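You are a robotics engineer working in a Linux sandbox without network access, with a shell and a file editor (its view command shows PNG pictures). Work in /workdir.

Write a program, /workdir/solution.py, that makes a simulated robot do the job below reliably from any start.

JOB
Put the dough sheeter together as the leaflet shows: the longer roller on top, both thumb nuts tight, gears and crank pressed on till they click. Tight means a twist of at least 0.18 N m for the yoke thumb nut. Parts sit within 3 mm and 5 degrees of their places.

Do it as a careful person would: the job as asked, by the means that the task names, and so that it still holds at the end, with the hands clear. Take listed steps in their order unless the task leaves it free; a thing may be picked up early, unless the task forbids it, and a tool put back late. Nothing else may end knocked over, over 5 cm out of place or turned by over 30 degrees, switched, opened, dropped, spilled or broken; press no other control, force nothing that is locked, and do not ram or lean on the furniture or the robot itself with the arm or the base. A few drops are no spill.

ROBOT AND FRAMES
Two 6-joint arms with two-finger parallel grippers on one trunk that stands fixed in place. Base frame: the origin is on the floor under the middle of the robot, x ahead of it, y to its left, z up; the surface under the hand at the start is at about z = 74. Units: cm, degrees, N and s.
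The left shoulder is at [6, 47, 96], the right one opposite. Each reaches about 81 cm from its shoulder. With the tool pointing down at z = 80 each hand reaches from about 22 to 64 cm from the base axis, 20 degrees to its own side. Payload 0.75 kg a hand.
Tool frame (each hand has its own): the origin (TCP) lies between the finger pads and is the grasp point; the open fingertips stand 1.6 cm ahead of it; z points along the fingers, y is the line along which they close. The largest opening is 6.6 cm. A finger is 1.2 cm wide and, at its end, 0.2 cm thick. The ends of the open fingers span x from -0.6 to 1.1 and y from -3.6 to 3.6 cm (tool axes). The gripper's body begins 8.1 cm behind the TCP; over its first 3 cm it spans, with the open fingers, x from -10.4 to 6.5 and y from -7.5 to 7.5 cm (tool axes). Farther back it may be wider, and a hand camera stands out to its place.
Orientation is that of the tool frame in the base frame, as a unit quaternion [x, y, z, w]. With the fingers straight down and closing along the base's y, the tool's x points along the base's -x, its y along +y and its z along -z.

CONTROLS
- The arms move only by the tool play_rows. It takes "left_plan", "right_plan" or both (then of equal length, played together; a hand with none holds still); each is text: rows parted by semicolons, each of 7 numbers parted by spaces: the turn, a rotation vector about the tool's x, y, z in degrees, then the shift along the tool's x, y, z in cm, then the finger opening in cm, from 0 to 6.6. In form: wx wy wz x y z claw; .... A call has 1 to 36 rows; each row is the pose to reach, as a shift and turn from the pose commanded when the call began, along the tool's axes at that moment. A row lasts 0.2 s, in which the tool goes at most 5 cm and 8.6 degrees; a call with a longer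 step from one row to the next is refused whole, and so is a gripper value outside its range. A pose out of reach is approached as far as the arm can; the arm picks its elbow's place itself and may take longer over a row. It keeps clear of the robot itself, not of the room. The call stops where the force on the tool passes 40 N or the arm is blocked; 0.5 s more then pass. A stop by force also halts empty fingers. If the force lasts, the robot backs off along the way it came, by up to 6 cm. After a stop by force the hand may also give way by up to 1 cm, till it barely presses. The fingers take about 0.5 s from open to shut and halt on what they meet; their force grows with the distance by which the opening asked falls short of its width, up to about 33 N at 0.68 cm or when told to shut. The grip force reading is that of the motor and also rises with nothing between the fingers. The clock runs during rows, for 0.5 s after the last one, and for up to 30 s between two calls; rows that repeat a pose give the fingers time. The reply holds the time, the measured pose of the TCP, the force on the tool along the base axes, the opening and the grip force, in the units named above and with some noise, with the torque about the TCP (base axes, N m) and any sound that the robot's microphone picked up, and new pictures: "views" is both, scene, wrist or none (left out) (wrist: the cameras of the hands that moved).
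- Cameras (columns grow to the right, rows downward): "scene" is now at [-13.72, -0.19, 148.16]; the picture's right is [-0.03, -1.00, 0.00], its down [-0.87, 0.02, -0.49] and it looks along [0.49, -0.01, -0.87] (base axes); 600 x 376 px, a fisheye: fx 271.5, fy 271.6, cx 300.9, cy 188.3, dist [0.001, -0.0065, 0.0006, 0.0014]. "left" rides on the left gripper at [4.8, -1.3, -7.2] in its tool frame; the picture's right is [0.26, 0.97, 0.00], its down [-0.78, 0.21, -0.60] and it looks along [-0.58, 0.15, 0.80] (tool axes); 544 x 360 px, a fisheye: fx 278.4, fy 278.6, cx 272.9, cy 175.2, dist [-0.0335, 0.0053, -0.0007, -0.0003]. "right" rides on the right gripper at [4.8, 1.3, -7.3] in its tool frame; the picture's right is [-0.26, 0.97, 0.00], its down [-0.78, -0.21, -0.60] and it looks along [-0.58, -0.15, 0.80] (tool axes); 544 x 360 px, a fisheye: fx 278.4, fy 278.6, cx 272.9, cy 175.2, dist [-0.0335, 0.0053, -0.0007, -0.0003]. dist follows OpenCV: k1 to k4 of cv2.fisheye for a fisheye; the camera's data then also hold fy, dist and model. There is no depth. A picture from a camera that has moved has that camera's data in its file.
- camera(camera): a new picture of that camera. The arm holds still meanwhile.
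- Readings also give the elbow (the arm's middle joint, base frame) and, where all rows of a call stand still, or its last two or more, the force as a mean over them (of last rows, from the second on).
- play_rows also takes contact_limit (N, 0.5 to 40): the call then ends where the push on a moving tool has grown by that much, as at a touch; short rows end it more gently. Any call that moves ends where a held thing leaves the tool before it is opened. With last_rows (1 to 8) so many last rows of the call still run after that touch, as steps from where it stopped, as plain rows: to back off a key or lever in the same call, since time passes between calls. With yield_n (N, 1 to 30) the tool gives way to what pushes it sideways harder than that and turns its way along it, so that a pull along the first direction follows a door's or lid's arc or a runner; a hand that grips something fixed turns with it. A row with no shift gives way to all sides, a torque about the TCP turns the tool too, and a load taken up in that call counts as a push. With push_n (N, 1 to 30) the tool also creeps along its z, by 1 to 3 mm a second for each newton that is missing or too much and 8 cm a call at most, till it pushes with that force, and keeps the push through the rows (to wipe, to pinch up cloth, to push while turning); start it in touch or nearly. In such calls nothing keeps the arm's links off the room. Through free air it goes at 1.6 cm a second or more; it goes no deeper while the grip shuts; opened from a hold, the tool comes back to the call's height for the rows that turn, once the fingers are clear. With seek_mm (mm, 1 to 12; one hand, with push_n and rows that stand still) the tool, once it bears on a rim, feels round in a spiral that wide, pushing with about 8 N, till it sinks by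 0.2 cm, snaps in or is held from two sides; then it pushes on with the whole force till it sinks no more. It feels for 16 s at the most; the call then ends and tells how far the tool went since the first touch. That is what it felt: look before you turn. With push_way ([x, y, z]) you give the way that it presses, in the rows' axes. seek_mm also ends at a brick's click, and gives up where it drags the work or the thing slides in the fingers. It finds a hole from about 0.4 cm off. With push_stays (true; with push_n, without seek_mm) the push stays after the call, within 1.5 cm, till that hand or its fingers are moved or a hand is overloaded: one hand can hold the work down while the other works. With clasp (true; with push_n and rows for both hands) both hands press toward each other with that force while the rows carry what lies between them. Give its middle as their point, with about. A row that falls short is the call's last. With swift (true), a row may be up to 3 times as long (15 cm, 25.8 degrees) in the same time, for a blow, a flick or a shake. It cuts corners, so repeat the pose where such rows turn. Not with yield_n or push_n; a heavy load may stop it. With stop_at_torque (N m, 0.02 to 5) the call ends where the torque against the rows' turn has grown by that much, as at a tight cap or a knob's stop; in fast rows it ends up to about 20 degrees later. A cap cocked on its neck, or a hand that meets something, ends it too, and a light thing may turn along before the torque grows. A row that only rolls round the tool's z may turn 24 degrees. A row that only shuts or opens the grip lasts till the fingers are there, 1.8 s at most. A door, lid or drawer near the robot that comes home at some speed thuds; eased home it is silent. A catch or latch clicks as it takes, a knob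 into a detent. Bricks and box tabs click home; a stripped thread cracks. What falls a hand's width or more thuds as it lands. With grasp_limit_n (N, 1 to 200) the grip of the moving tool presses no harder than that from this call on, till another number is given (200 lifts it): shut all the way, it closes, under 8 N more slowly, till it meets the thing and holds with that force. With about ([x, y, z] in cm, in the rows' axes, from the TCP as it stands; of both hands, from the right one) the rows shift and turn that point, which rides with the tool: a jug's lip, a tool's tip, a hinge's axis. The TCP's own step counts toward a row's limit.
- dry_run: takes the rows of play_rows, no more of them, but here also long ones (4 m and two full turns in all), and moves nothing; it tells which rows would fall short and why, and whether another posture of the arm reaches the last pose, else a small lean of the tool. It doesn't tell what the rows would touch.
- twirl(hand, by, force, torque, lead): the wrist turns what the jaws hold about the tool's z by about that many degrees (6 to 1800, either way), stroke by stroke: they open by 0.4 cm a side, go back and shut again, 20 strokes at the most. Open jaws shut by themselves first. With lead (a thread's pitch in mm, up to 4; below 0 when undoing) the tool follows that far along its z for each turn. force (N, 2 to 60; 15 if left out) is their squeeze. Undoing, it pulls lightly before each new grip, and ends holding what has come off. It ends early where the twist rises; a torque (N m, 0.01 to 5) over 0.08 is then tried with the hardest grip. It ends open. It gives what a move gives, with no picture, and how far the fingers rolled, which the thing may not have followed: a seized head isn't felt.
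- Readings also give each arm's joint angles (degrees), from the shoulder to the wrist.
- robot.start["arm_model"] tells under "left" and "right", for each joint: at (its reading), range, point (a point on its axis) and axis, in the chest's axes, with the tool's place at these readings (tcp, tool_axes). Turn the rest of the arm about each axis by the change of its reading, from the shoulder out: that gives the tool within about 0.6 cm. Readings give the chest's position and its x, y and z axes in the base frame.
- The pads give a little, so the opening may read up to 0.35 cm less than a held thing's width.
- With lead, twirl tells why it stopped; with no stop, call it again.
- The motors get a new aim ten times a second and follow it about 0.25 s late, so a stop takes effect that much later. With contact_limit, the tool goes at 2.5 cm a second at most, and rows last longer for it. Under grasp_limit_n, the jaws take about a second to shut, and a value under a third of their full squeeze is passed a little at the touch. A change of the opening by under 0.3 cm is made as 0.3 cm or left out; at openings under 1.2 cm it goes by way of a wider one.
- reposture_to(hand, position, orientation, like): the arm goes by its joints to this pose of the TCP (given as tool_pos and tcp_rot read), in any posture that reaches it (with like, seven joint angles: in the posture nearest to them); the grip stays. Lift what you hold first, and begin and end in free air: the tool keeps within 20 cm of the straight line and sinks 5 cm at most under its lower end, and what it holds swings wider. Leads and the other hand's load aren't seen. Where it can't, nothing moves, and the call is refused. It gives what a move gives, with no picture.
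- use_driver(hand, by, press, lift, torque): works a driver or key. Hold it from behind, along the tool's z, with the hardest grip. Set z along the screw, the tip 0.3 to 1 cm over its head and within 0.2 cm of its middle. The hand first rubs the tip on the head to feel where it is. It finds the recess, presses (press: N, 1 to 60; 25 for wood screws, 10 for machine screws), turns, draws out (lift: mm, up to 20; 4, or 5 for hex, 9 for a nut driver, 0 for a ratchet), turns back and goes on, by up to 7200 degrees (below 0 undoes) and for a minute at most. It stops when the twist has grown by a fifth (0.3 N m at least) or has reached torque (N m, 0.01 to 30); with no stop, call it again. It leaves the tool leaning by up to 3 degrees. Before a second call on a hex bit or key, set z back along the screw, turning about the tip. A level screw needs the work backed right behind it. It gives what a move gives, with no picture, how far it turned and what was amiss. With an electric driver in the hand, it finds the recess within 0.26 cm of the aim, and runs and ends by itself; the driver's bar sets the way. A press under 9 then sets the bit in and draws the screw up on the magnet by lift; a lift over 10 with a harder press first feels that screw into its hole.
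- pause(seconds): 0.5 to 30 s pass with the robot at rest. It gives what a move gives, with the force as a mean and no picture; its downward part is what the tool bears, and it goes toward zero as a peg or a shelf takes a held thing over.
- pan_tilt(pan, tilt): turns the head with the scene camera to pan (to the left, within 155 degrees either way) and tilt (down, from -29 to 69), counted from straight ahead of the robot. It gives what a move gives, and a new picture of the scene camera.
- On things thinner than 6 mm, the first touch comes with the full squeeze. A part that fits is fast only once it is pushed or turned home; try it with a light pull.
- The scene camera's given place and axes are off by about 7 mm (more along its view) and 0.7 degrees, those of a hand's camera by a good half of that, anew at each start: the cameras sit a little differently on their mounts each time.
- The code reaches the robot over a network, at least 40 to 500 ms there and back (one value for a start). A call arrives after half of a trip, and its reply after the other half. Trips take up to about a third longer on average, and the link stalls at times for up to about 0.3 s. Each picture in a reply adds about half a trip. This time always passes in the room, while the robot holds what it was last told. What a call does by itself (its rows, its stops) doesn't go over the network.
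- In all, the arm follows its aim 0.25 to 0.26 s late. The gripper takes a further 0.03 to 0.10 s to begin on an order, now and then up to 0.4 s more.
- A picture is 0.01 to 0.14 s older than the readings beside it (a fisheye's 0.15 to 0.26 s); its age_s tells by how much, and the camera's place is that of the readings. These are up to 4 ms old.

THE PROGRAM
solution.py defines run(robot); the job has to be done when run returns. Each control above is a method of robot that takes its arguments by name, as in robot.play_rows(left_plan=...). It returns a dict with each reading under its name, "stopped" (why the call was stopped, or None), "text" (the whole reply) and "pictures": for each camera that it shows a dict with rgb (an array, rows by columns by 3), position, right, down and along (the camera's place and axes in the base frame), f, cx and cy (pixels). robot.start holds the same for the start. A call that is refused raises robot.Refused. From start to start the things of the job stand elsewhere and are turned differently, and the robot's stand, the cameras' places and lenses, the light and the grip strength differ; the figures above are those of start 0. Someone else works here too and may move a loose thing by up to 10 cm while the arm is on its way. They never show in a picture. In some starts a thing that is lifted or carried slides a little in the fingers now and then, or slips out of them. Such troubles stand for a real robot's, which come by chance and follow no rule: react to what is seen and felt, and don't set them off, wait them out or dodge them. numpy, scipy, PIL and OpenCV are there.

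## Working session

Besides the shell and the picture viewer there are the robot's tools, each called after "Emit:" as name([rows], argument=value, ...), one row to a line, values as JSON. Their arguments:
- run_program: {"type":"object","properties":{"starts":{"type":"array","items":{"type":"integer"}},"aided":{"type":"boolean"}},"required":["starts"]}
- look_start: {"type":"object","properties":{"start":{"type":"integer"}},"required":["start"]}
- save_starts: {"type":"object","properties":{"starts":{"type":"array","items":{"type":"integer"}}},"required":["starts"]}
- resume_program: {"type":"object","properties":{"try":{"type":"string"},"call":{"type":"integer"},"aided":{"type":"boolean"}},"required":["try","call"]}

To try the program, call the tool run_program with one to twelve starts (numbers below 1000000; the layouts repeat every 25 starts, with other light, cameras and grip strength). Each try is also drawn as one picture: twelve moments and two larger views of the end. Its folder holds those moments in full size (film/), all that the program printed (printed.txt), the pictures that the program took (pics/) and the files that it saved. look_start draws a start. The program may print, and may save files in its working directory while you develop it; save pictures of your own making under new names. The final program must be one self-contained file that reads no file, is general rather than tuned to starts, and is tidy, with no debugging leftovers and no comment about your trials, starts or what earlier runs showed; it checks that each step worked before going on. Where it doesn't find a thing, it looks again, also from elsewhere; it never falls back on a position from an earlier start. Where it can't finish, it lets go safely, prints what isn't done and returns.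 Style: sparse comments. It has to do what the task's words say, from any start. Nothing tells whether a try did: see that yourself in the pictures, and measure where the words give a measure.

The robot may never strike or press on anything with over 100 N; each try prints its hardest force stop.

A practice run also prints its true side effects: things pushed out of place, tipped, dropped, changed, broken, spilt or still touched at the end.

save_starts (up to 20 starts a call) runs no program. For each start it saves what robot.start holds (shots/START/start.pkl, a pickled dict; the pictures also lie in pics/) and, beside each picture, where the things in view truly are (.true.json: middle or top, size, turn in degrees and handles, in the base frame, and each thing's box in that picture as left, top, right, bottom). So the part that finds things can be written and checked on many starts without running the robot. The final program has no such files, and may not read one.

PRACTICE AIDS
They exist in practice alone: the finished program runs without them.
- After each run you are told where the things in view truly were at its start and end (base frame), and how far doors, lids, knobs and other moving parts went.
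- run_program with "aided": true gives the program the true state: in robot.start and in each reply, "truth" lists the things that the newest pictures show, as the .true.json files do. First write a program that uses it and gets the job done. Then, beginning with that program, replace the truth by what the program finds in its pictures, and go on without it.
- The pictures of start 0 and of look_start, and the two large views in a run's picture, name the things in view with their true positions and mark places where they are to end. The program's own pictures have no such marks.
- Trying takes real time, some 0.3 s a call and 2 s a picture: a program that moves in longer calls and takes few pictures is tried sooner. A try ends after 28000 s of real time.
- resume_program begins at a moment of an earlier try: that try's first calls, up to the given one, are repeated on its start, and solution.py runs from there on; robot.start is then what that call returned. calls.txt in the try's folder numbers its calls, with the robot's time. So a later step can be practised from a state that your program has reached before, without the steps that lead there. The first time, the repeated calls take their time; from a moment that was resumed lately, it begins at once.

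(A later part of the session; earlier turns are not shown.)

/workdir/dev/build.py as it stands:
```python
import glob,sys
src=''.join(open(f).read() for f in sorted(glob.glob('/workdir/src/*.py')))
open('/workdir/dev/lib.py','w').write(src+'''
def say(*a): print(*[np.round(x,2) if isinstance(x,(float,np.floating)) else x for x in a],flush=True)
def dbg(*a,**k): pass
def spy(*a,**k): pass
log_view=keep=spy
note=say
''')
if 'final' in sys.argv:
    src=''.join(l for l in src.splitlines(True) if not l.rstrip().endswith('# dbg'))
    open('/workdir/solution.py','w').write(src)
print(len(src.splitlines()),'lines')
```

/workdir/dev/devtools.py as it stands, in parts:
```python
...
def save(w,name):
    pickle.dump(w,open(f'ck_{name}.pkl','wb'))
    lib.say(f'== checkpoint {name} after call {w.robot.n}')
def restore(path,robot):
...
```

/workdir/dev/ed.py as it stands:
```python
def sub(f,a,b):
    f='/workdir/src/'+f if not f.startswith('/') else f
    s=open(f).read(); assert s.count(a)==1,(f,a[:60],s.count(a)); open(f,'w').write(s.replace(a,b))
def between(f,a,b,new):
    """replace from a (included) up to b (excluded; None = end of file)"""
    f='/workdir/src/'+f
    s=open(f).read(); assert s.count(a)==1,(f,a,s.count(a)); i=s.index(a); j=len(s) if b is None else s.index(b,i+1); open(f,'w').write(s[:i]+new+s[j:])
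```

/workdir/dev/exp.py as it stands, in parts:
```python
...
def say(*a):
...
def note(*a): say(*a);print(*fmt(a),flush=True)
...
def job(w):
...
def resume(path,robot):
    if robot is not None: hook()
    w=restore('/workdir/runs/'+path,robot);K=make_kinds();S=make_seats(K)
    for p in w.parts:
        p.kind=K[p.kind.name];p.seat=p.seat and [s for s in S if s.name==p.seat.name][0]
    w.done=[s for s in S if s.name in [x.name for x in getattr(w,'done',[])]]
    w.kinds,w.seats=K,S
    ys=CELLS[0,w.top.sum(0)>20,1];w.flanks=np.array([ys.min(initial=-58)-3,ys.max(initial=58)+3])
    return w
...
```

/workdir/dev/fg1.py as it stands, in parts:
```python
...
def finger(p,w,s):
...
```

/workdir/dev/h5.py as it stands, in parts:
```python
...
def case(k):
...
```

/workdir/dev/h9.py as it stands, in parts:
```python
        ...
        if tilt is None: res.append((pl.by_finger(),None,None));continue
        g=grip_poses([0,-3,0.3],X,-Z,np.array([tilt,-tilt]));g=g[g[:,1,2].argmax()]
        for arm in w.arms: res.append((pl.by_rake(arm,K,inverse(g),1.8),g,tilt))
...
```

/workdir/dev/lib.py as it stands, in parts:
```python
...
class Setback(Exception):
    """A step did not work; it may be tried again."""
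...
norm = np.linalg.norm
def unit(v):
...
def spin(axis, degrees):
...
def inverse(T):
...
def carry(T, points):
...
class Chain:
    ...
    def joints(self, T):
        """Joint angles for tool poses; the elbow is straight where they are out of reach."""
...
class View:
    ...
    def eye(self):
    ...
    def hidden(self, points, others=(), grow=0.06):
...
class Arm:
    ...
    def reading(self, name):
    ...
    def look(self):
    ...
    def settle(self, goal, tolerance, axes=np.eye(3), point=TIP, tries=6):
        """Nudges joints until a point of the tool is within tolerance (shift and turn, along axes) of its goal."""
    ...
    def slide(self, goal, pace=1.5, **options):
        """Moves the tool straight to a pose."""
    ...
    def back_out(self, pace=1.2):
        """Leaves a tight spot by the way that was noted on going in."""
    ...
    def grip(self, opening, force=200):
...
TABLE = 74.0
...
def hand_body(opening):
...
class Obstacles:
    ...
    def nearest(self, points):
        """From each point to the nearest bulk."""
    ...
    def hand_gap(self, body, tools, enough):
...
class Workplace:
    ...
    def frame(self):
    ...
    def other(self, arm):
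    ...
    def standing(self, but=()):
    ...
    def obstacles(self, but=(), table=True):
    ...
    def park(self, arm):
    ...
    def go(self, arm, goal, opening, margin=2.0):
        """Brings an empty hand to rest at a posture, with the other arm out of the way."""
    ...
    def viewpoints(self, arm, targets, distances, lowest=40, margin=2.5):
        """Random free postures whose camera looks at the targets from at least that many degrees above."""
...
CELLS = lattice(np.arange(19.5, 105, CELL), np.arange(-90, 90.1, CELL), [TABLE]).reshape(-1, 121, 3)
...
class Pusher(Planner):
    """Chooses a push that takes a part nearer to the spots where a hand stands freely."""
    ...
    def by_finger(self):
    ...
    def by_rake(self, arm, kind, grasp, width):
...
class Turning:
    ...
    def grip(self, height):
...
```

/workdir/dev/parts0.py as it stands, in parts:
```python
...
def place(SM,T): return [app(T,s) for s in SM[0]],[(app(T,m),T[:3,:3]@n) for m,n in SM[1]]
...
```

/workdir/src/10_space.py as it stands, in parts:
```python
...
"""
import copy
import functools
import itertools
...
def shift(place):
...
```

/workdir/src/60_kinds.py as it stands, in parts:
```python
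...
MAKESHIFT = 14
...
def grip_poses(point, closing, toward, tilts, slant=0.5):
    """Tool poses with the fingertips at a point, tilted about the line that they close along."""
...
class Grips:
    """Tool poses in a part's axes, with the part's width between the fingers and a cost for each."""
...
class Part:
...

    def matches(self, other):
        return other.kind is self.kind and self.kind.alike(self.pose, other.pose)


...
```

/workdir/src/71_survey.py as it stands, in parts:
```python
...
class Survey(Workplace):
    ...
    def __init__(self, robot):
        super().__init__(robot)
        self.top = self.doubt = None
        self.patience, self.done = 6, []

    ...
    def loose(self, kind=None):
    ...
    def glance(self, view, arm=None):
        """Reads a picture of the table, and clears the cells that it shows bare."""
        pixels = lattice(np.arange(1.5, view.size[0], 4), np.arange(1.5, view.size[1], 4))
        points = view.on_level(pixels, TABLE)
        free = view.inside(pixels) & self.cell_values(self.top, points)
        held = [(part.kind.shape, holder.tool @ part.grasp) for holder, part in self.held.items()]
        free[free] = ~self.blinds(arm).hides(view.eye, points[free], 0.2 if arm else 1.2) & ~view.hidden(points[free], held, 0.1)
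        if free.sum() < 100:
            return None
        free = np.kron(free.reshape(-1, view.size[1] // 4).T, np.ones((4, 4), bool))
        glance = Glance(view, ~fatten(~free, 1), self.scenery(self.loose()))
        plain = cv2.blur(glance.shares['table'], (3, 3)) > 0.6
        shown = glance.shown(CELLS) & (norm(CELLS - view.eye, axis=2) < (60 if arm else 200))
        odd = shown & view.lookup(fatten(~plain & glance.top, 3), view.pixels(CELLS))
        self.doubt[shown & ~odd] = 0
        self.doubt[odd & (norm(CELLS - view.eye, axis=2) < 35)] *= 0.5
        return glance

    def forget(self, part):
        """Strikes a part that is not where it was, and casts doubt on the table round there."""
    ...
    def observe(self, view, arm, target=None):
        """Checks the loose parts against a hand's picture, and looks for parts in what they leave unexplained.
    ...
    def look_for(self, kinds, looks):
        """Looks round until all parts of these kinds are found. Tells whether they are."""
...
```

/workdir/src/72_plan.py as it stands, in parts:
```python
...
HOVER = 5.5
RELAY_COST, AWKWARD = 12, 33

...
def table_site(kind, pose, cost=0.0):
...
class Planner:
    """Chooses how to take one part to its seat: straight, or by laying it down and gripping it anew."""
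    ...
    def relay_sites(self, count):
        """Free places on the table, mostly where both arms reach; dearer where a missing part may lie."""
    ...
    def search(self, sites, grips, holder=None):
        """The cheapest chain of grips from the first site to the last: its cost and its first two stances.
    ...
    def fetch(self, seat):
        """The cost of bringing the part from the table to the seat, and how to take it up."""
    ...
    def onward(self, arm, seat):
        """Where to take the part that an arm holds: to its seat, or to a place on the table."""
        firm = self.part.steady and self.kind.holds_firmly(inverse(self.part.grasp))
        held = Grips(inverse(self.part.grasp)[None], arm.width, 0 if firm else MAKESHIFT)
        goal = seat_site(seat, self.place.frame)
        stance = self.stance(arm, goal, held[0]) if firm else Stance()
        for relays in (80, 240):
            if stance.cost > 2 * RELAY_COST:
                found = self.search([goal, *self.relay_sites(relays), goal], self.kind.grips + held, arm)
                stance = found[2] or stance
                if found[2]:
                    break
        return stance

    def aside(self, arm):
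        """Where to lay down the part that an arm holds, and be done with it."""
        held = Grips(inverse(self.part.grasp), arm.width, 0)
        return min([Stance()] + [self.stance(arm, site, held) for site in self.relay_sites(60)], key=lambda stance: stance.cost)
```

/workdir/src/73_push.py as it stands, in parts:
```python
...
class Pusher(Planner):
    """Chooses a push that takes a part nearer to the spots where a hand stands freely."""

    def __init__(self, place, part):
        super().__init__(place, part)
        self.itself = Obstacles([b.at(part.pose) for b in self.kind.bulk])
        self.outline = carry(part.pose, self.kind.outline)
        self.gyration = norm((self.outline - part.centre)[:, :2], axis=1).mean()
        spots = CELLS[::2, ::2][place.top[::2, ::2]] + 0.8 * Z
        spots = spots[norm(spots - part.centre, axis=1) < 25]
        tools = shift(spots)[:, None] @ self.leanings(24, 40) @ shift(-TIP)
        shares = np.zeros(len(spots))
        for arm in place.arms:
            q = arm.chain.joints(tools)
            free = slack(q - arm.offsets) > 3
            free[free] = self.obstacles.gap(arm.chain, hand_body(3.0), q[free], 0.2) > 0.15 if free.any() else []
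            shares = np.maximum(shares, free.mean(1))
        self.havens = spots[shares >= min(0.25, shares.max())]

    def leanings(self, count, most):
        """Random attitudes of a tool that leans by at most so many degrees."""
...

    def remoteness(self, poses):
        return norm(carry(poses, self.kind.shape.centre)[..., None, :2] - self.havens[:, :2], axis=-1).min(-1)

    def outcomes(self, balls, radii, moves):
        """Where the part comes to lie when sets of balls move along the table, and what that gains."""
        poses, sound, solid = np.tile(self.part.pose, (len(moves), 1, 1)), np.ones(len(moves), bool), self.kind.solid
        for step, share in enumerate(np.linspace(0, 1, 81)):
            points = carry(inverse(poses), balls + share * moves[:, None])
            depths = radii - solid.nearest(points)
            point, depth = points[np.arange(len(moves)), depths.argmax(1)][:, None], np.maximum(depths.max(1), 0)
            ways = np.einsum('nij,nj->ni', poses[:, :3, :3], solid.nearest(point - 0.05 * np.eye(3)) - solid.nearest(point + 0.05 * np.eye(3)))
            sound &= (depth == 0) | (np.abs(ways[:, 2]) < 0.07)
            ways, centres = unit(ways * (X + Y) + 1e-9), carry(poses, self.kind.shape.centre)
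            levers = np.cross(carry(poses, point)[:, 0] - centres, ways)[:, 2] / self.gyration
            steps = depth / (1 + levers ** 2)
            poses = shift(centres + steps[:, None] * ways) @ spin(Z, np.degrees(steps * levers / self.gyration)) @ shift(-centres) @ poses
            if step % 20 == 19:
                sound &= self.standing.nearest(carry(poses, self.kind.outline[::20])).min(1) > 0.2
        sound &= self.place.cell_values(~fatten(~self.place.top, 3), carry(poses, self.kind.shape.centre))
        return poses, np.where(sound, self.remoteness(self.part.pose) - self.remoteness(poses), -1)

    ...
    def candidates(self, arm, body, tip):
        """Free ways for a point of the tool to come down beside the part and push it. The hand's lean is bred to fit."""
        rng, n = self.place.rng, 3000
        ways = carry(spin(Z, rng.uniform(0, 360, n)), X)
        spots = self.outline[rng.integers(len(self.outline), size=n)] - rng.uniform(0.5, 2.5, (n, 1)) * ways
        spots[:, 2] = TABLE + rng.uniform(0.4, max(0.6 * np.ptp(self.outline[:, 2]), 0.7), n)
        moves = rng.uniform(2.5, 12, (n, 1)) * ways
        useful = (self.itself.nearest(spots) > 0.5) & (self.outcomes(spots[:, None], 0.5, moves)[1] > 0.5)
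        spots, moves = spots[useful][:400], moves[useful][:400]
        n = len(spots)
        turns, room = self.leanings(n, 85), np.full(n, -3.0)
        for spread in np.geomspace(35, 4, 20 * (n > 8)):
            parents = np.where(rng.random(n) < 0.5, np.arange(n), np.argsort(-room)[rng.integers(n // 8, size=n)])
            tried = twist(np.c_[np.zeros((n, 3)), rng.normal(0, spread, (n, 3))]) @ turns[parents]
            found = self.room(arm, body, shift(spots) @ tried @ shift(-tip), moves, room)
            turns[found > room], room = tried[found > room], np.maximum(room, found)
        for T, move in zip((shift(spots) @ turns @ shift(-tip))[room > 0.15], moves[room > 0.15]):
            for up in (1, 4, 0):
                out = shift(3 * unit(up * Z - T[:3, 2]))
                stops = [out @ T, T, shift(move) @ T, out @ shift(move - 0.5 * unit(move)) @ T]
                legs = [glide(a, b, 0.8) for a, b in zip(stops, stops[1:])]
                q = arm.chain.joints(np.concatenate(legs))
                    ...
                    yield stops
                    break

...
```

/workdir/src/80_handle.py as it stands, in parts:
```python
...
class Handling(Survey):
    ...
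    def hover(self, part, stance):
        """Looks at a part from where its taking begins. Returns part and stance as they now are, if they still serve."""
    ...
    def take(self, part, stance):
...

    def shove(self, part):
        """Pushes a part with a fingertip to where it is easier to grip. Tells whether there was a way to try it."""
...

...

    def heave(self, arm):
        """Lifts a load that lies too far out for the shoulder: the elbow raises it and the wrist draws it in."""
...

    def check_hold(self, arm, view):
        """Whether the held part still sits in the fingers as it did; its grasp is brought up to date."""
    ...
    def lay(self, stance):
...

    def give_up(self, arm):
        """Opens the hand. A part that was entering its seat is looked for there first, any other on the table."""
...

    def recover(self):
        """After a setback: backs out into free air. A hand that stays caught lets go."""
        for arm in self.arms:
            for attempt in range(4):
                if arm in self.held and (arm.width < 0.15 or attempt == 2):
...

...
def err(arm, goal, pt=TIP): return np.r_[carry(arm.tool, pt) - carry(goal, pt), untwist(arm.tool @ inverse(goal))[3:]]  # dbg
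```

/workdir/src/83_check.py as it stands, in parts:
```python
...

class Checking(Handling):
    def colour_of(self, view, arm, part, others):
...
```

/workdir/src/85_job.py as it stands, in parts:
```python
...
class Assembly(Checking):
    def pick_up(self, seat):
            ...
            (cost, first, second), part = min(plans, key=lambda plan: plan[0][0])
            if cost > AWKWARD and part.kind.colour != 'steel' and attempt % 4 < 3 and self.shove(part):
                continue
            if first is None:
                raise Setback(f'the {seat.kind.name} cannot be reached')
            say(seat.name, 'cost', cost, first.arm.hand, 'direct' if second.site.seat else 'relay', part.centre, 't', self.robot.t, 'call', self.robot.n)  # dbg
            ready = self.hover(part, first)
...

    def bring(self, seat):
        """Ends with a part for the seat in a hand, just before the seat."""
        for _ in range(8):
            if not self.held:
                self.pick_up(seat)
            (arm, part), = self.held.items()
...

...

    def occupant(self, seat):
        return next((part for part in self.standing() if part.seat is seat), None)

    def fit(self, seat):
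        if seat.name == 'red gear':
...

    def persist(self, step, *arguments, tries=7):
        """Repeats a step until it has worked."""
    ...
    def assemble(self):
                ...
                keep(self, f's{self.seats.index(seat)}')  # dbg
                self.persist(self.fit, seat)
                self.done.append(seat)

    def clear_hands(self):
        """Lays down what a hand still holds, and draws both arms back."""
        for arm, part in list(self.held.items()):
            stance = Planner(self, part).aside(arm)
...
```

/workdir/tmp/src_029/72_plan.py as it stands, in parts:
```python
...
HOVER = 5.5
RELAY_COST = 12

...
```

View /workdir/tmp/c.png

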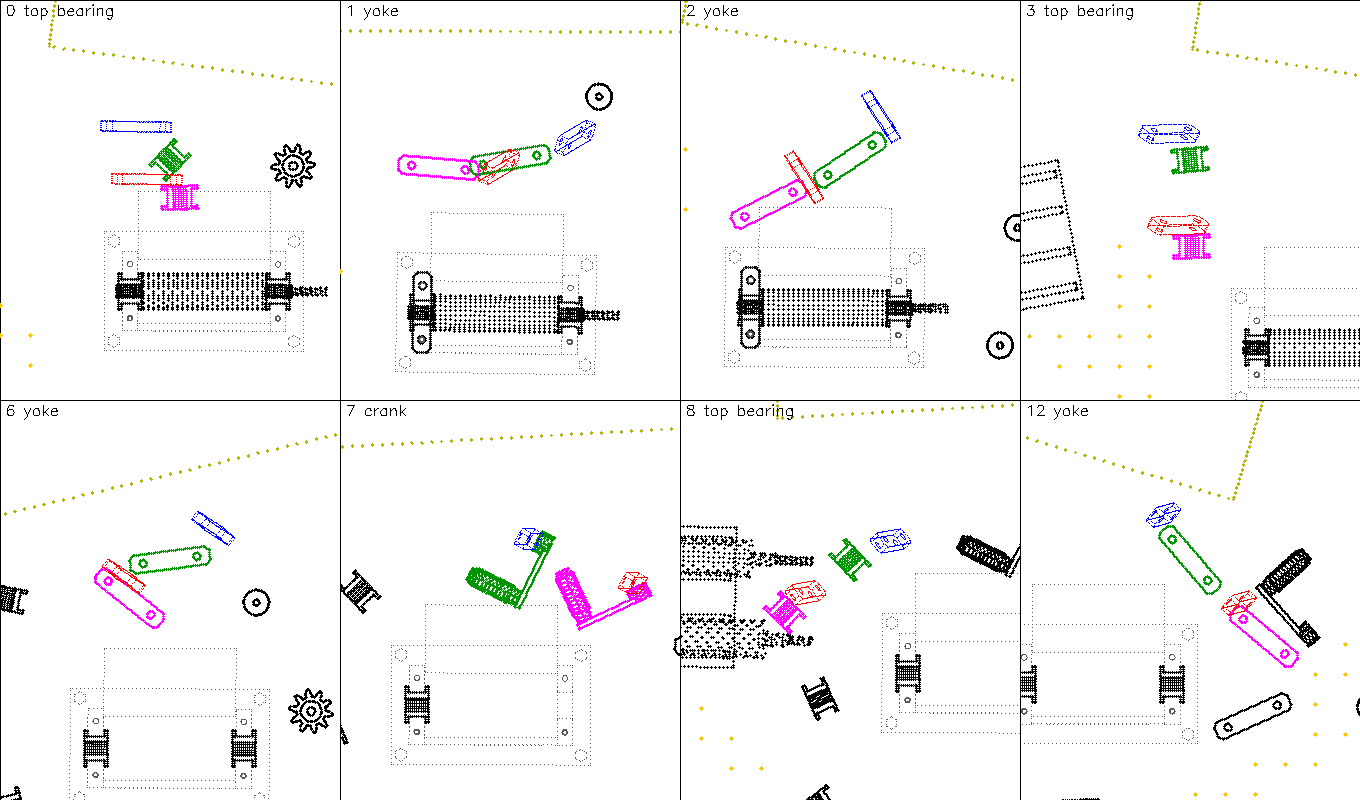

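```bash
cd /workdir && cat > /tmp/e6.py <<'E'
import sys; sys.path.insert(0,'/workdir/dev')
from ed import *
f='73_push.py'
sub(f,"self.leanings(24, 40)","self.leanings(80, 50)")
sub(f,"min(0.25, shares.max())","min(0.1, shares.max())")
sub(f,"""        return norm(carry(poses, self.kind.shape.centre)[..., None, :2] - self.havens[:, :2], axis=-1).min(-1)
""","""        \"\"\"How far the part would be from those spots, and more for lying close by the frame.\"\"\"
        spots = carry(poses, self.kind.shape.centre) * (X + Y) + (TABLE + 9) * Z
        return (norm((spots[..., None, :] - self.havens)[..., :2], axis=-1).min(-1)
                + np.maximum(0, 8 - self.standing.nearest(spots)) ** 2 / 8)
""")
E
python /tmp/e6.py && python dev/build.py && cd dev && (timeout 570 python h9.py 0,1,2,3 a 52.5,30 4 > ../tmp/a.txt 2>&1 & timeout 570 python h9.py 6,7,8,12 b 52.5,30 4 > ../tmp/b.txt 2>&1; wait); cat ../tmp/a.txt ../tmp/b.txt; python -c "
import cv2,numpy as np
cv2.imwrite('../tmp/c.png',np.vstack([cv2.imread('../tmp/a.png'),cv2.imread('../tmp/b.png')]))"
```

```text
2762 lines
0 top bearing far 23.0 | 2.9 0.0 2.1 0.0 cost after inf left z [ 0.6 -0.7 -0.4] rake [-0.  -0.8 -0.6] move [ 5.6 -3.7] 4/37 s
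0 top bearing far 23.0 | 1.3 2.4 0.0 1.5 cost after inf right z [ 0.5  0.8 -0.3] rake [-0.1  0.8 -0.5] move [-0.6  5.8] 3/26 s
0 top bearing far 16.3 | 0.3 0.0 0.0 0.0 cost after inf left z [ 0.3 -0.9 -0.2] rake [ 0.5 -0.5 -0.7] move [3.3 4.8] 3/30 s
0 top bearing far 17.8 | 0.0 0.0 0.0 0.0 4/25 s
1 yoke far 14.8 | 3.6 0.0 3.1 0.0 cost after 45 left z [ 0.3 -0.6 -0.7] rake [-0.2 -0.4 -0.9] move [ 0.8 -5.3] 7/24 s
1 yoke far 12.7 | 0.0 5.2 1.2 3.8 cost after 45 right z [ 0.2  0.8 -0.6] rake [ 0.   0.3 -0.9] move [-2.4 -7.1] 7/26 s
1 yoke far 7.6 | 0.0 6.8 0.0 6.7 cost after 33 right z [ 0.3  0.4 -0.8] rake [ 0.  -0.1 -1. ] move [  0.8 -10.8] 6/30 s
2 yoke far 12.5 | 7.8 5.2 6.5 5.4 cost after 36 left z [ 0.3 -0.2 -0.9] rake [-0.2  0.1 -1. ] move [5.4 8.2] 9/42 s
3 top bearing far 12.3 | 8.9 1.7 7.8 3.6 cost after 19 left z [ 0.5 -0.7 -0.5] rake [-0.1 -0.8 -0.7] move [-10.8   3. ] 4/36 s
6 yoke far 17.2 | 5.3 3.1 2.9 2.7 cost after 6 left z [ 0.4 -0.6 -0.7] rake [ 0.1 -0.1 -1. ] move [-0.4  9. ] 4/26 s
7 crank far 16.5 | 0.0 4.9 0.0 4.6 cost after 42 right z [ 0.1  0.8 -0.6] rake [-0.2  0.3 -0.9] move [ 2.  -8.5] 4/28 s
7 crank far 14.6 | 0.0 8.7 0.0 11.1 cost after 28 right z [ 0.5  0.7 -0.5] rake [ 0.1 -0.1 -1. ] move [  1.1 -11.7] 3/25 s
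8 top bearing far 14.3 | 8.2 0.0 6.1 0.0 cost after 14 left z [ 0.4 -0.6 -0.6] rake [-0.  -0.3 -1. ] move [-10.2   3.1] 4/42 s
12 yoke far 18.9 | 0.0 8.4 0.0 11.4 cost after 1 right z [ 0.6  0.7 -0.4] rake [-0.1  0.2 -1. ] move [-7.9 -8.6] 2/21 s
```

View /workdir/tmp/c.png

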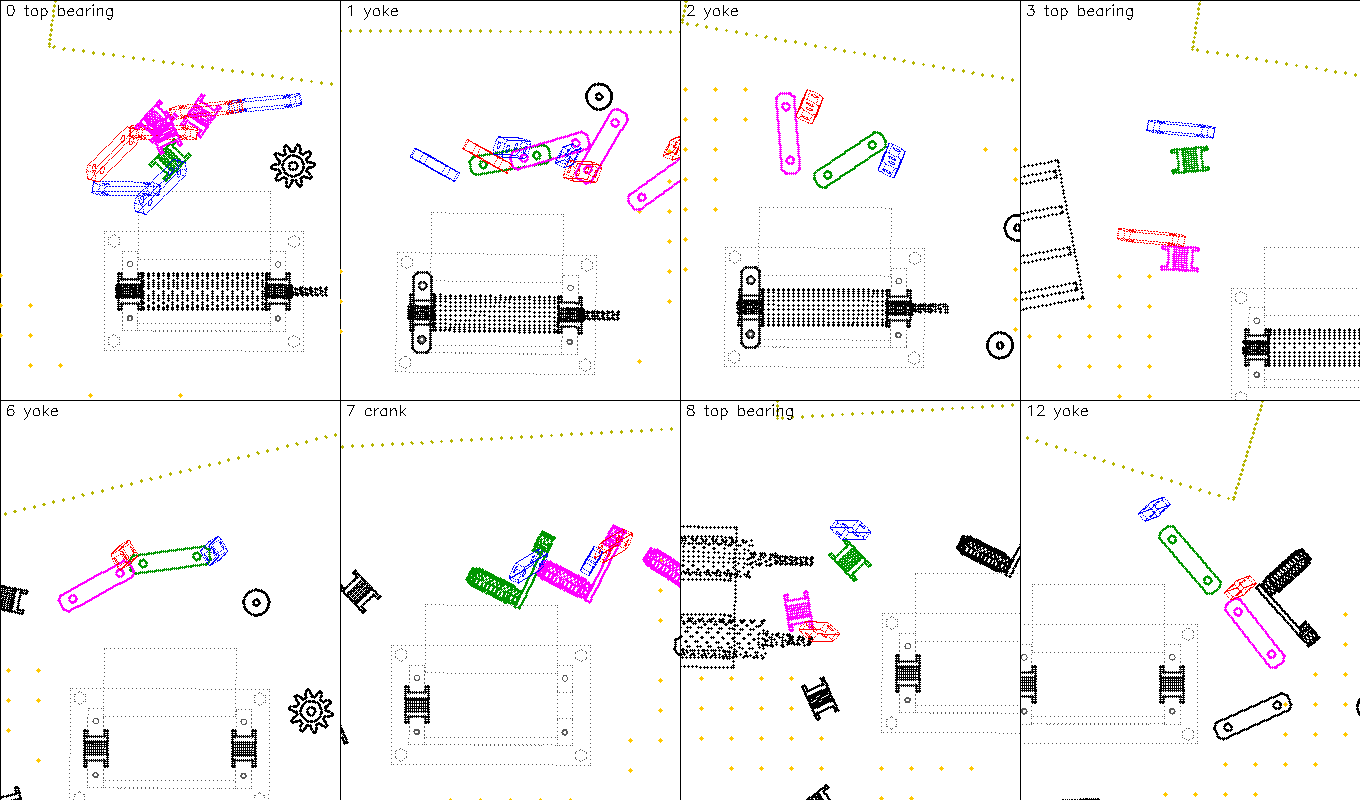

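```bash
cd /workdir && cat > /tmp/e7.py <<'E'
import sys; sys.path.insert(0,'/workdir/dev')
from ed import *
f='73_push.py'
between(f,"        spots = CELLS[::2, ::2]","    def outcomes(",'''
    def remoteness(self, poses):
        """How far the part would lie from the better arm, and more for what stands in that hand's way."""
        spots, choices = carry(poses, self.kind.shape.centre) * (X + Y) + TABLE * Z, []
        for arm in self.place.arms:
            back = (arm.chain.base[:3, 3] - spots) * (X + Y)
            room = [self.standing.nearest(spots + 9 * Z + far * unit(back)) for far in (0, 9)]
            choices.append(np.maximum(norm(back, axis=-1), 55) + np.maximum(0, 8 - np.array(room)).sum(0))
        return np.min(choices, 0)

''')
sub(f,"        turns, room = self.leanings(n, 85), np.full(n, -3.0)\n","""        turns = spin(Z, rng.uniform(0, 360, n)) @ spin(Y, rng.uniform(95, 170, n)) @ spin(Z, rng.uniform(0, 360, n))
        room = np.full(n, -3.0)
""")
sub(f,"takes a part nearer to the spots where a hand stands freely","takes a part out of the frame's shadow and nearer to an arm")
E
python /tmp/e7.py && python dev/build.py && cd dev && sed -i '/pl.havens/d' h9.py && (timeout 570 python h9.py 0,1,2,3 a 52.5,30 4 > ../tmp/a.txt 2>&1 & timeout 570 python h9.py 6,7,8,12 b 52.5,30 4 > ../tmp/b.txt 2>&1; wait); cat ../tmp/a.txt ../tmp/b.txt; python -c "
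import cv2,numpy as np
cv2.imwrite('../tmp/c.png',np.vstack([cv2.imread('../tmp/a.png'),cv2.imread('../tmp/b.png')]))"
```

```text
2751 lines
0 top bearing far 86.2 | 3.0 0.0 2.1 0.0 cost after inf left z [ 0.5 -0.6 -0.6] rake [ 0.1 -1.  -0.3] move [ 4.3 -4. ] 0/38 s
0 top bearing far 83.2 | 0.7 0.0 0.0 0.0 cost after inf left z [ 0.6 -0.7 -0.5] rake [-0.  -0.9 -0.5] move [ 2.  -2.3] 0/24 s
0 top bearing far 82.6 | 0.0 1.9 0.0 0.0 cost after inf right z [ 0.5  0.5 -0.7] rake [-0.1  0.3 -1. ] move [ 1.  -4.6] 0/20 s
0 top bearing far 81.6 | 0.0 4.6 0.0 2.7 cost after 42 right z [ 0.5  0.6 -0.6] rake [ 0.   0.3 -0.9] move [ 0.2 -6.3] 0/19 s
1 yoke far 80.6 | 6.4 1.9 6.0 3.3 cost after 43 left z [ 0.4 -0.5 -0.8] rake [-0.3 -0.4 -0.9] move [ 1.4 -4.9] 0/26 s
1 yoke far 74.2 | 0.0 7.7 0.0 8.1 cost after 45 right z [ 0.2  0.9 -0.3] rake [-0.   0.2 -1. ] move [-1.2 -6.1] 0/27 s
1 yoke far 66.0 | 0.0 8.0 0.0 8.0 cost after 0 right z [ 0.5  0.7 -0.4] rake [ 0.1  0.1 -1. ] move [ -5.8 -10.3] 0/24 s
2 yoke far 73.0 | 5.8 3.6 4.9 2.9 cost after 10 left z [ 0.2 -0.3 -0.9] rake [-0.3  0.1 -1. ] move [7.1 8.3] 0/33 s
3 top bearing far 75.5 | 6.7 3.8 6.1 3.4 cost after 15 left z [ 0.6 -0.6 -0.5] rake [ 0.2 -0.3 -0.9] move [-5.7  6.6] 0/31 s
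6 yoke far 77.5 | 6.1 5.0 7.5 3.4 cost after 9 left z [ 0.4 -0.8 -0.5] rake [-0.1 -0.  -1. ] move [ 1.7 10.5] 0/16 s
7 crank far 79.3 | 0.0 7.0 0.0 11.7 cost after 28 right z [ 0.5  0.5 -0.6] rake [-0.4  0.4 -0.8] move [ 2.5 -9.1] 0/28 s
8 top bearing far 73.9 | 7.1 0.0 8.0 0.0 cost after 14 left z [ 0.6 -0.6 -0.5] rake [-0.2 -0.2 -0.9] move [-8.2  5.1] 0/28 s
12 yoke far 76.2 | 0.0 13.6 0.0 14.0 cost after 6 right z [ 0.5  0.7 -0.5] rake [ 0.  0. -1.] move [-7.1 -6.1] 0/17 s
```

View /workdir/tmp/c.png

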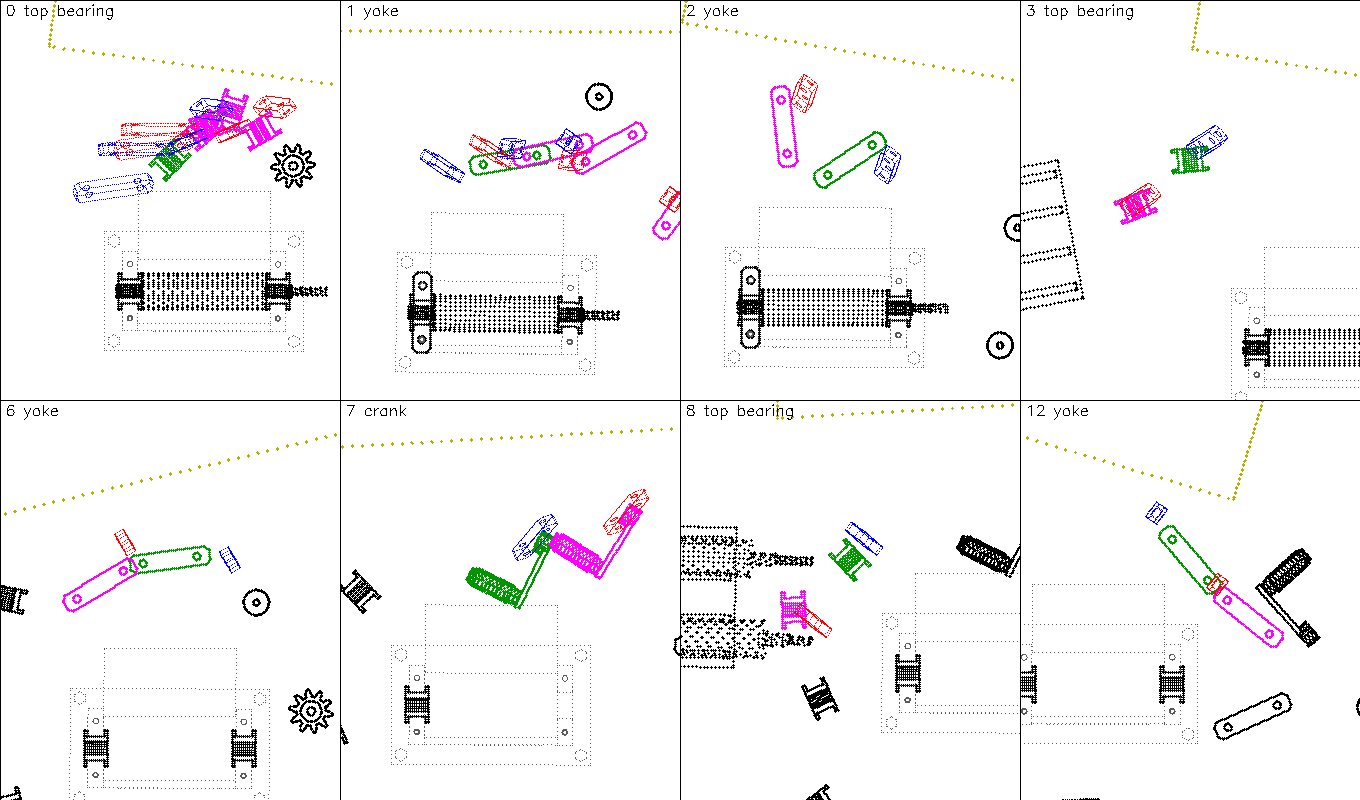

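```bash
cd /workdir && cat > /tmp/e8.py <<'E'
import sys; sys.path.insert(0,'/workdir/dev')
from ed import *
between('80_handle.py',"    def shove(self, part):","    def heave(","")
sub('80_handle.py',"""    def give_up(""","""    def lay_aside(self):
        for arm, part in list(self.held.items()):
            stance = Planner(self, part).aside(arm)
            if stance.pose is None:
                raise Setback(f'there is no place to lay the {part.kind.name} down')
            self.lay(stance)

    def give_up(""")
between('85_job.py',"        for arm, part in list(self.held.items()):","        for arm in self.arms:\n            self.park(arm)","        self.lay_aside()\n")
open('/workdir/src/81_rake.py','w').write('''

# ---------------------------------------------------------------- raking out a part

AWKWARD = 42
RAKE = Grips(grip_poses([0, -3, 0.3], X, -Z, np.array([52.5])), 1.8, 0)[0]


class Raking(Handling):
    def occupant(self, seat):
        return next((part for part in self.standing() if part.seat is seat), None)

    def effort(self, part):
        seat = next(seat for seat in self.seats if seat.kind is part.kind and not self.occupant(seat))
        return Planner(self, part).fetch(seat)[0]

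    def latest(self, part, within):
        """What is now known of a loose part."""
        near = [other for other in self.loose(part.kind) if norm(other.centre - part.centre) < within]
        return min(near, key=lambda other: norm(other.centre - part.centre), default=None)

    def yokes_besides(self, part):
        return [yoke for yoke in self.loose(self.kinds['yoke']) if norm(yoke.centre - part.centre) > 1]

    def pass_over(self, yoke, arm):
        """Lays a yoke where an arm can take it by one end."""
        planner, start = Planner(self, yoke), table_site(yoke.kind, yoke.pose)
        sites = (site for site in planner.relay_sites(60) if planner.stance(arm, site, RAKE).cost < 6)
        plans = [planner.search([start, site], yoke.kind.grips) for site in itertools.islice(sites, 12)]
        _, first, second = min(plans, key=lambda plan: plan[0], default=(0, None, None))
        ready = first and self.hover(yoke, first)
        if ready:
            self.take(*ready)
            stance = Planner(self, ready[0]).stance(first.arm, second.site, ready[0].grip(first.arm.width))
            self.lay_aside() if stance.pose is None else self.lay(stance)

    def take_rake(self, arm, part):
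        """Ends with a yoke other than the part in that hand, held by one end."""
        self.lay_aside()
        for attempt in range(5):
            self.look_for([self.kinds['yoke']], 6)
            choices = sorted(((Planner(self, yoke).stance(arm, table_site(yoke.kind, yoke.pose), RAKE), yoke)
                              for yoke in self.yokes_besides(part)), key=lambda choice: choice[0].cost)
            if choices and choices[0][0].cost > 15:
                self.pass_over(choices[attempt % len(choices)][1], arm)
            elif choices:
                ready = self.hover(*choices[0][::-1])
                if ready:
                    return self.take(*ready)
        raise Setback('no yoke could be taken for a rake')

    def next_push(self, part):
        """With the rake in hand if that still helps, else with a yoke in the better hand, else with a finger."""
        pusher, yoke = Pusher(self, part), self.kinds['yoke']
        for arm, rake in self.held.items():
            push = pusher.by_rake(arm, yoke, rake.grasp, arm.width)
            if push.gain > 1:
                return push, False
        if self.held or self.yokes_besides(part):
            pushes = [pusher.by_rake(arm, yoke, inverse(RAKE.tools), 1.8) for arm in self.arms if arm not in self.held]
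            return max(pushes, key=lambda push: push.gain), True
        return pusher.by_finger(), False

    def sweep(self, part, push):
        """Makes the push. Returns the part as it is found afterwards."""
        arm, (above, behind, end, off) = push.arm, push.stops
        self.go(arm, arm.chain.joints(above), push.opening)
        view = arm.look()
        ready = arm not in self.held or self.check_hold(arm, view)
        self.observe(view, arm)
        if not (ready and self.latest(part, 0.5)):
            return self.latest(part, 11)
        part, arm.way_out = self.latest(part, 0.5), above
        arm.slide(behind, pace=0.8, contact_limit=20)
        arm.settle(behind, [0.2, 0.2, 0.12, 1, 1, 1], tries=2)
        say('  behind', err(arm, behind), arm.reading('wrist_force'))  # dbg
        part.pose = push.pose
        self.forget(part)
        arm.slide(end, pace=0.5, contact_limit=20)
        say('  pushed', err(arm, end), arm.reading('wrist_force'))  # dbg
        arm.way_out = off
        arm.back_out()
        view = arm.look()
        if arm in self.held:
            self.check_hold(arm, view)
        self.observe(view, arm)
        if not self.look_for([part.kind], 3):
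            self.lay_aside()
            self.look_for([part.kind], 10)
        return self.latest(part, 12)

    def rake_out(self, part):
        """Pushes a part out of a spot where it is hard to grip."""
        for _ in range(10):
            push, needs_rake = self.next_push(part)
            note('  push', part.kind.name, part.centre, push.gain, needs_rake, push.arm and (push.arm.hand, (push.stops[2] - push.stops[1])[:2, 3], carry(push.pose, part.kind.shape.centre)), 'call', self.robot.n)  # dbg
            if push.gain < 0.3:
                break
            if needs_rake:
                self.take_rake(push.arm, part)
            part = self.latest(part, 3) if needs_rake else self.sweep(part, push)
            if part is None or self.effort(part) < AWKWARD - 6:
                break
        self.lay_aside()

    def gather(self):
        """Rakes out the parts that are hard to grip, while there still is a yoke to do it with."""
        self.lay_aside()
        self.look_for(self.kinds.values(), 6)
        for part in self.loose():
            part = self.latest(part, 3)
            if part and part.kind.name != 'roller rest' and self.effort(part) > AWKWARD:
                self.rake_out(part)
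''')
sub('72_plan.py',"RELAY_COST, AWKWARD = 12, 33","RELAY_COST = 12")
sub('83_check.py',"class Checking(Handling):","class Checking(Raking):")
between('85_job.py',"    def occupant(","    def fit(","")
sub('85_job.py',"""attempt % 4 < 3 and self.shove(part):
                continue""","""attempt % 4 == 0:
                self.rake_out(part)
                continue""")
sub('85_job.py',"""        for _ in range(8):
            if not self.held:
""","""        if any(part.kind is not seat.kind for part in self.held.values()):
            self.lay_aside()
        for _ in range(8):
            if not self.held:
""")
sub('85_job.py',"""                self.persist(self.fit, seat)
""","""                if seat.name == 'left yoke':
                    self.persist(self.gather, tries=4)
                self.persist(self.fit, seat)
""")
sub('60_kinds.py',"""    def matches(self, other):""","""    def grip(self, width, cost=0):
        return Grips(inverse(self.grasp), width, cost)

    def matches(self, other):""")
sub('72_plan.py',"""        held = Grips(inverse(self.part.grasp)[None], arm.width, 0 if firm else MAKESHIFT)
""","""        held = self.part.grip(arm.width, 0 if firm else MAKESHIFT)
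""")
sub('72_plan.py',"self.stance(arm, goal, held[0])","self.stance(arm, goal, held)")
sub('72_plan.py',"self.kind.grips + held, arm)","self.kind.grips + held[None], arm)")
sub('72_plan.py',"held = Grips(inverse(self.part.grasp), arm.width, 0)","held = self.part.grip(arm.width)")
sub('71_survey.py',"""        held = [(part.kind.shape, holder.tool @ part.grasp) for holder, part in self.held.items()]
""","""        view.screens += [(part.kind.shape, holder.tool @ part.grasp) for holder, part in self.held.items()]
""")
sub('71_survey.py',"~view.hidden(points[free], held, 0.1)","~view.hidden(points[free], grow=0.1)")
sub('71_survey.py',"""        for arm in self.arms:
            for q in self.viewpoints(arm, targets, (17, 32)""","""        for arm in [arm for arm in self.arms if arm not in self.held]:
            for q in self.viewpoints(arm, targets, (17, 32)""")
E
python /tmp/e8.py && python dev/build.py && cd dev && python -c "
from exp import *
print(RAKE.tools.round(2))
g=Grips(np.eye(4),1.,0);print(len(g[None]),g[None].tools.shape,g[None].widths.shape)"; grep -h checkpoint ../runs/032_start4/log.txt ../runs/034_start{14,18}/log.txt ../runs/035_start24/log.txt ../runs/032_start8/log.txt| tr '\n' ';' | sed 's/== checkpoint//g;s/after call//g'; grep -n "self.mishaps" ../src/*.py | wc -l
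```

```text
2843 lines
[[ 0.    1.    0.    0.  ]
 [ 0.61  0.    0.79 -4.48]
 [ 0.79  0.   -0.61  1.4 ]
 [ 0.    0.    0.    1.  ]]
1 (1, 4, 4) (1,)
 cal  37; s0  69; s1  86; s2  105; s3  124; s4  142; s5  161; s6  221; s7  241; cal  37; s0  93; s1  126; s2  146; cal  38; s0  97; s1  135; cal  44; s0  104; s1  119; s2  135; s3  155; s4  174; s5  194; s6  211; s7  232; s8  248; s9  280; s10  398; s11  511; s12  617; s13  654; s14  679; cal  38; s0  50; s1  70; s2  88; s3  112; s4  134; s5  154; s6  173; s7  194; s8  228; s9  258;6
```

```bash
cd /workdir && cat > /tmp/e9.py <<'E'
import sys; sys.path.insert(0,'/workdir/dev')
from ed import *
sub('81_rake.py',"X, -Z, np.array([52.5]))","-X, -Z, np.array([-52.5]))")
between('85_job.py',"            if cost > AWKWARD and part","            say(seat.name, 'cost'","""            if part.kind.colour != 'steel' and cost > AWKWARD + 10 * self.raked.count(seat):
                self.raked.append(seat)
                self.rake_out(part)
                continue
            if first is None:
                raise Setback(f'the {seat.kind.name} cannot be reached')
""")
sub('71_survey.py',"self.patience, self.done = 6, []","self.patience, self.done, self.raked = 6, [], []")
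sub('85_job.py',"""                    self.persist(self.gather, tries=4)
""","""                    with contextlib.suppress(Setback):
                        self.persist(self.gather, tries=3)
""")
sub('10_space.py',"import copy\n","import contextlib\nimport copy\n")
sub('/workdir/dev/exp.py',"    w.kinds,w.seats=K,S\n","    w.kinds,w.seats=K,S;w.raked=[]\n")
E
python /tmp/e9.py && python dev/build.py && cd dev && sed -i 's/g=grip_poses(\[0,-3,0.3\],X,-Z,np.array(\[tilt,-tilt\]));g=g\[g\[:,1,2\].argmax()\]/g=grip_poses([0,-3,0.3],np.sign(tilt)*X,-Z,np.array([tilt]))[0]/' h9.py && python -c "
from h5 import *
w,p=case(0);pl=Planner(w,p)
for t in (-60,-52.5,-45,30,37.5,45):
    g=shift(74*Z)@grip_poses([0,-3,0.3],np.sign(t)*X,-Z,np.array([t]));print(t,w.obstacles().hand_gap(hand_body(2.5),shift([30,30,0])@g,2),g[0,:3,2])
" && (timeout 570 python h9.py 0,1,2 a 37.5,-52.5,-37.5 1 > ../tmp/a.txt 2>&1 & timeout 570 python h9.py 6,7,3,0 b 37.5,-52.5,-37.5 1 > ../tmp/b.txt 2>&1; wait); cat ../tmp/a.txt ../tmp/b.txt
```

```text
2846 lines
-60 [-0.52] [ 0.    0.87 -0.5 ]
-52.5 [0.26] [ 0.    0.79 -0.61]
-45 [0.26] [ 0.    0.71 -0.71]
30 [0.27] [ 0.    0.5  -0.87]
37.5 [0.26] [ 0.    0.61 -0.79]
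45 [-0.04] [ 0.    0.71 -0.71]
0 top bearing far 86.2 | 2.5 0.0 2.2 0.0 2.1 0.0 cost after inf left z [ 0.6 -0.7 -0.3] rake [-0.2 -0.8 -0.6] move [ 4.6 -2.2] 0/63 s
1 yoke far 80.6 | 6.6 3.2 6.9 3.5 3.7 2.8 cost after 49 left z [ 0.2 -0.8 -0.5] rake [-0.1 -0.4 -0.9] move [ 1.6 -5.5] 0/47 s
2 yoke far 73.0 | 5.1 3.6 5.6 3.2 6.4 3.0 cost after 38 left z [ 0.4 -0.1 -0.9] rake [-0.4  0.1 -0.9] move [ 4.2 10.4] 0/55 s
6 yoke far 77.5 | 5.9 4.7 6.1 3.6 1.2 2.2 cost after 5 left z [ 0.3 -0.7 -0.7] rake [ 0.2 -0.1 -1. ] move [1.8 6.8] 0/24 s
7 crank far 79.3 | 0.0 13.3 0.0 6.8 0.0 6.8 cost after 31 right z [ 0.1  0.9 -0.5] rake [ 0.1  0.1 -1. ] move [ -3.1 -10.5] 0/40 s
3 top bearing far 75.5 | 5.9 2.8 6.0 2.0 5.6 0.0 cost after 20 left z [ 0.5 -0.7 -0.5] rake [ 0.  -0.5 -0.9] move [-8.2  3. ] 0/49 s
0 top bearing far 86.2 | 2.5 0.0 2.2 0.0 2.1 0.0 cost after inf left z [ 0.6 -0.7 -0.3] rake [-0.2 -0.8 -0.6] move [ 4.6 -2.2] 0/68 s
```

```bash
cd /workdir && sed -i 's/np.array(\[-52.5\]))/np.array([-48]))/' src/81_rake.py && python dev/build.py && cat > solution.py <<'E'
import sys; sys.path.insert(0,'/workdir/dev')
from exp import *
def run(robot):
    w=resume('032_start4/ck_s7.pkl',robot);w.done+=w.seats[8:];w.mishaps=[]
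    job(w)
E
```

```text
2846 lines
```

Emit:
resume_program(try="032_start4", call=241)

```text
start 4: the program ran to its end; ended at 1144 s after 114 calls; force stops 0; side effects: none; picture: runs/036_start4/film.png
truly, at the start (base frame, cm): brass bottom bearing middle [35.7, 2.2, 74.7], turned -3.0 degrees; brass bottom bearing middle [41.9, 22.2, 74.7], turned -6.0 degrees; white middle bearing middle [34.3, 10.0, 75.9], turned -147.0 degrees; white middle bearing middle [46.6, 42.9, 75.9], turned 83.0 degrees; black top bearing middle [34.6, 19.8, 75.7], turned -105.0 degrees; lower sheeter roller middle [58.2, 29.9, 76.6], turned -34.0 degrees; upper sheeter roller middle [64.1, 25.0, 76.6], turned 146.0 degrees; green sheeter yoke middle [46.3, -32.9, 74.5], turned 13.0 degrees; green sheeter yoke middle [57.3, -46.8, 74.5], turned 71.0 degrees; yoke thumb nut middle [38.8, -48.1, 74.6], turned 82.0 degrees; yoke thumb nut middle [40.1, -39.0, 74.6], turned -19.0 degrees; white sheeter gear middle [54.4, -21.8, 75.1], turned 89.0 degrees; red sheeter gear middle [62.6, -13.8, 75.1], turned 57.0 degrees; sheeter crank middle [75.5, -40.3, 75.0], turned -74.0 degrees
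truly, at the end (base frame, cm): brass bottom bearing middle [50.0, 2.4, 80.9], turned 90.0 degrees; white middle bearing middle [50.0, 2.4, 83.5], turned -90.0 degrees; black top bearing middle [67.6, -4.5, 75.7], turned -144.0 degrees; lower sheeter roller middle [50.0, -4.0, 81.6], turned 0.0 degrees; upper sheeter roller middle [50.0, -6.9, 85.3], turned 0.0 degrees; green sheeter yoke middle [53.1, 16.0, 74.5], turned -74.0 degrees; green sheeter yoke middle [35.3, -4.4, 74.5], turned -111.0 degrees; yoke thumb nut middle [38.8, -48.1, 74.6], turned 82.0 degrees; yoke thumb nut middle [40.1, -39.0, 74.6], turned -19.0 degrees; white sheeter gear middle [54.4, -21.8, 75.1], turned 89.0 degrees; sheeter crank middle [75.5, -40.3, 75.0], turned -74.0 degrees
5.7 ] 0 True None call 353
  push top bearing [68.38 -4.98 75.7 ] 0 True None call 353
  push top bearing [68.38 -4.98 75.7 ] 0 True None call 353
SETBACK right top bearing no top bearing could be taken up call 353
  push top bearing [68.38 -4.98 75.7 ] 0 True None call 353
  push top bearing [68.38 -4.98 75.7 ] 0 True None call 353
  push top bearing [68.38 -4.98 75.7 ] 0 True None call 353
  push top bearing [68.38 -4.98 75.7 ] 0 True None call 353
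  push top bearing [68.38 -4.98 75.7 ] 0 True None call 353
  push top bearing [68.38 -4.98 75.7 ] 0 True None call 353
  push top bearing [68.38 -4.98 75.7 ] 0 True None call 353
  push top bearing [68.38 -4.98 75.7 ] 0 True None call 353
SETBACK right top bearing no top bearing could be taken up call 353
  push top bearing [68.38 -4.98 75.7 ] 0 True None call 353
  push top bearing [68.38 -4.98 75.7 ] 0 True None call 353
  push top bearing [68.38 -4.98 75.7 ] 0 True None call 353
  push top bearing [68.38 -4.98 75.7 ] 0 True None call 353
  push top bearing [68.38 -4.98 75.7 ] 0 True None call 353
  push top bearing [68.38 -4.98 75.7 ] 0 True None call 353
  push top bearing [68.38 -4.98 75.7 ] 0 True None call 353
  push top bearing [68.38 -4.98 75.7 ] 0 True None call 353
SETBACK right top bearing no top bearing could be taken up call 353
  push top bearing [68.38 -4.98 75.7 ] 0 True None call 353
  push top bearing [68.38 -4.98 75.7 ] 0 True None call 353
  push top bearing [68.38 -4.98 75.7 ] 0 True None call 353
  push top bearing [68.38 -4.98 75.7 ] 0 True None call 353
  push top bearing [68.38 -4.98 75.7 ] 0 True None call 353
  push top bearing [68.38 -4.98 75.7 ] 0 True None call 353
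  push top bearing [68.38 -4.98 75.7 ] 0 True None call 353
  push top bearing [68.38 -4.98 75.7 ] 0 True None call 353
SETBACK right top bearing no top bearing could be taken up call 353
  push top bearing [68.38 -4.98 75.7 ] 0 True None call 353
  push top bearing [68.38 -4.98 75.7 ] 0 True None call 353
  push top bearing [68.38 -4.98 75.7 ] 0 True None call 353
  push top bearing [68.38 -4.98 75.7 ] 0 True None call 353
  push top bearing [68.38 -4.98 75.7 ] 0 True None call 353
  push top bearing [68.38 -4.98 75.7 ] 0 True None call 353
  push top bearing [68.38 -4.98 75.7 ] 0 True None call 353
  push top bearing [68.38 -4.98 75.7 ] 0 True None call 353
SETBACK right top bearing no top bearing could be taken up call 353
FAILED Setback('no top bearing could be taken up') call 353
t 1144.0 cpu 426 views 28 MB 190
```

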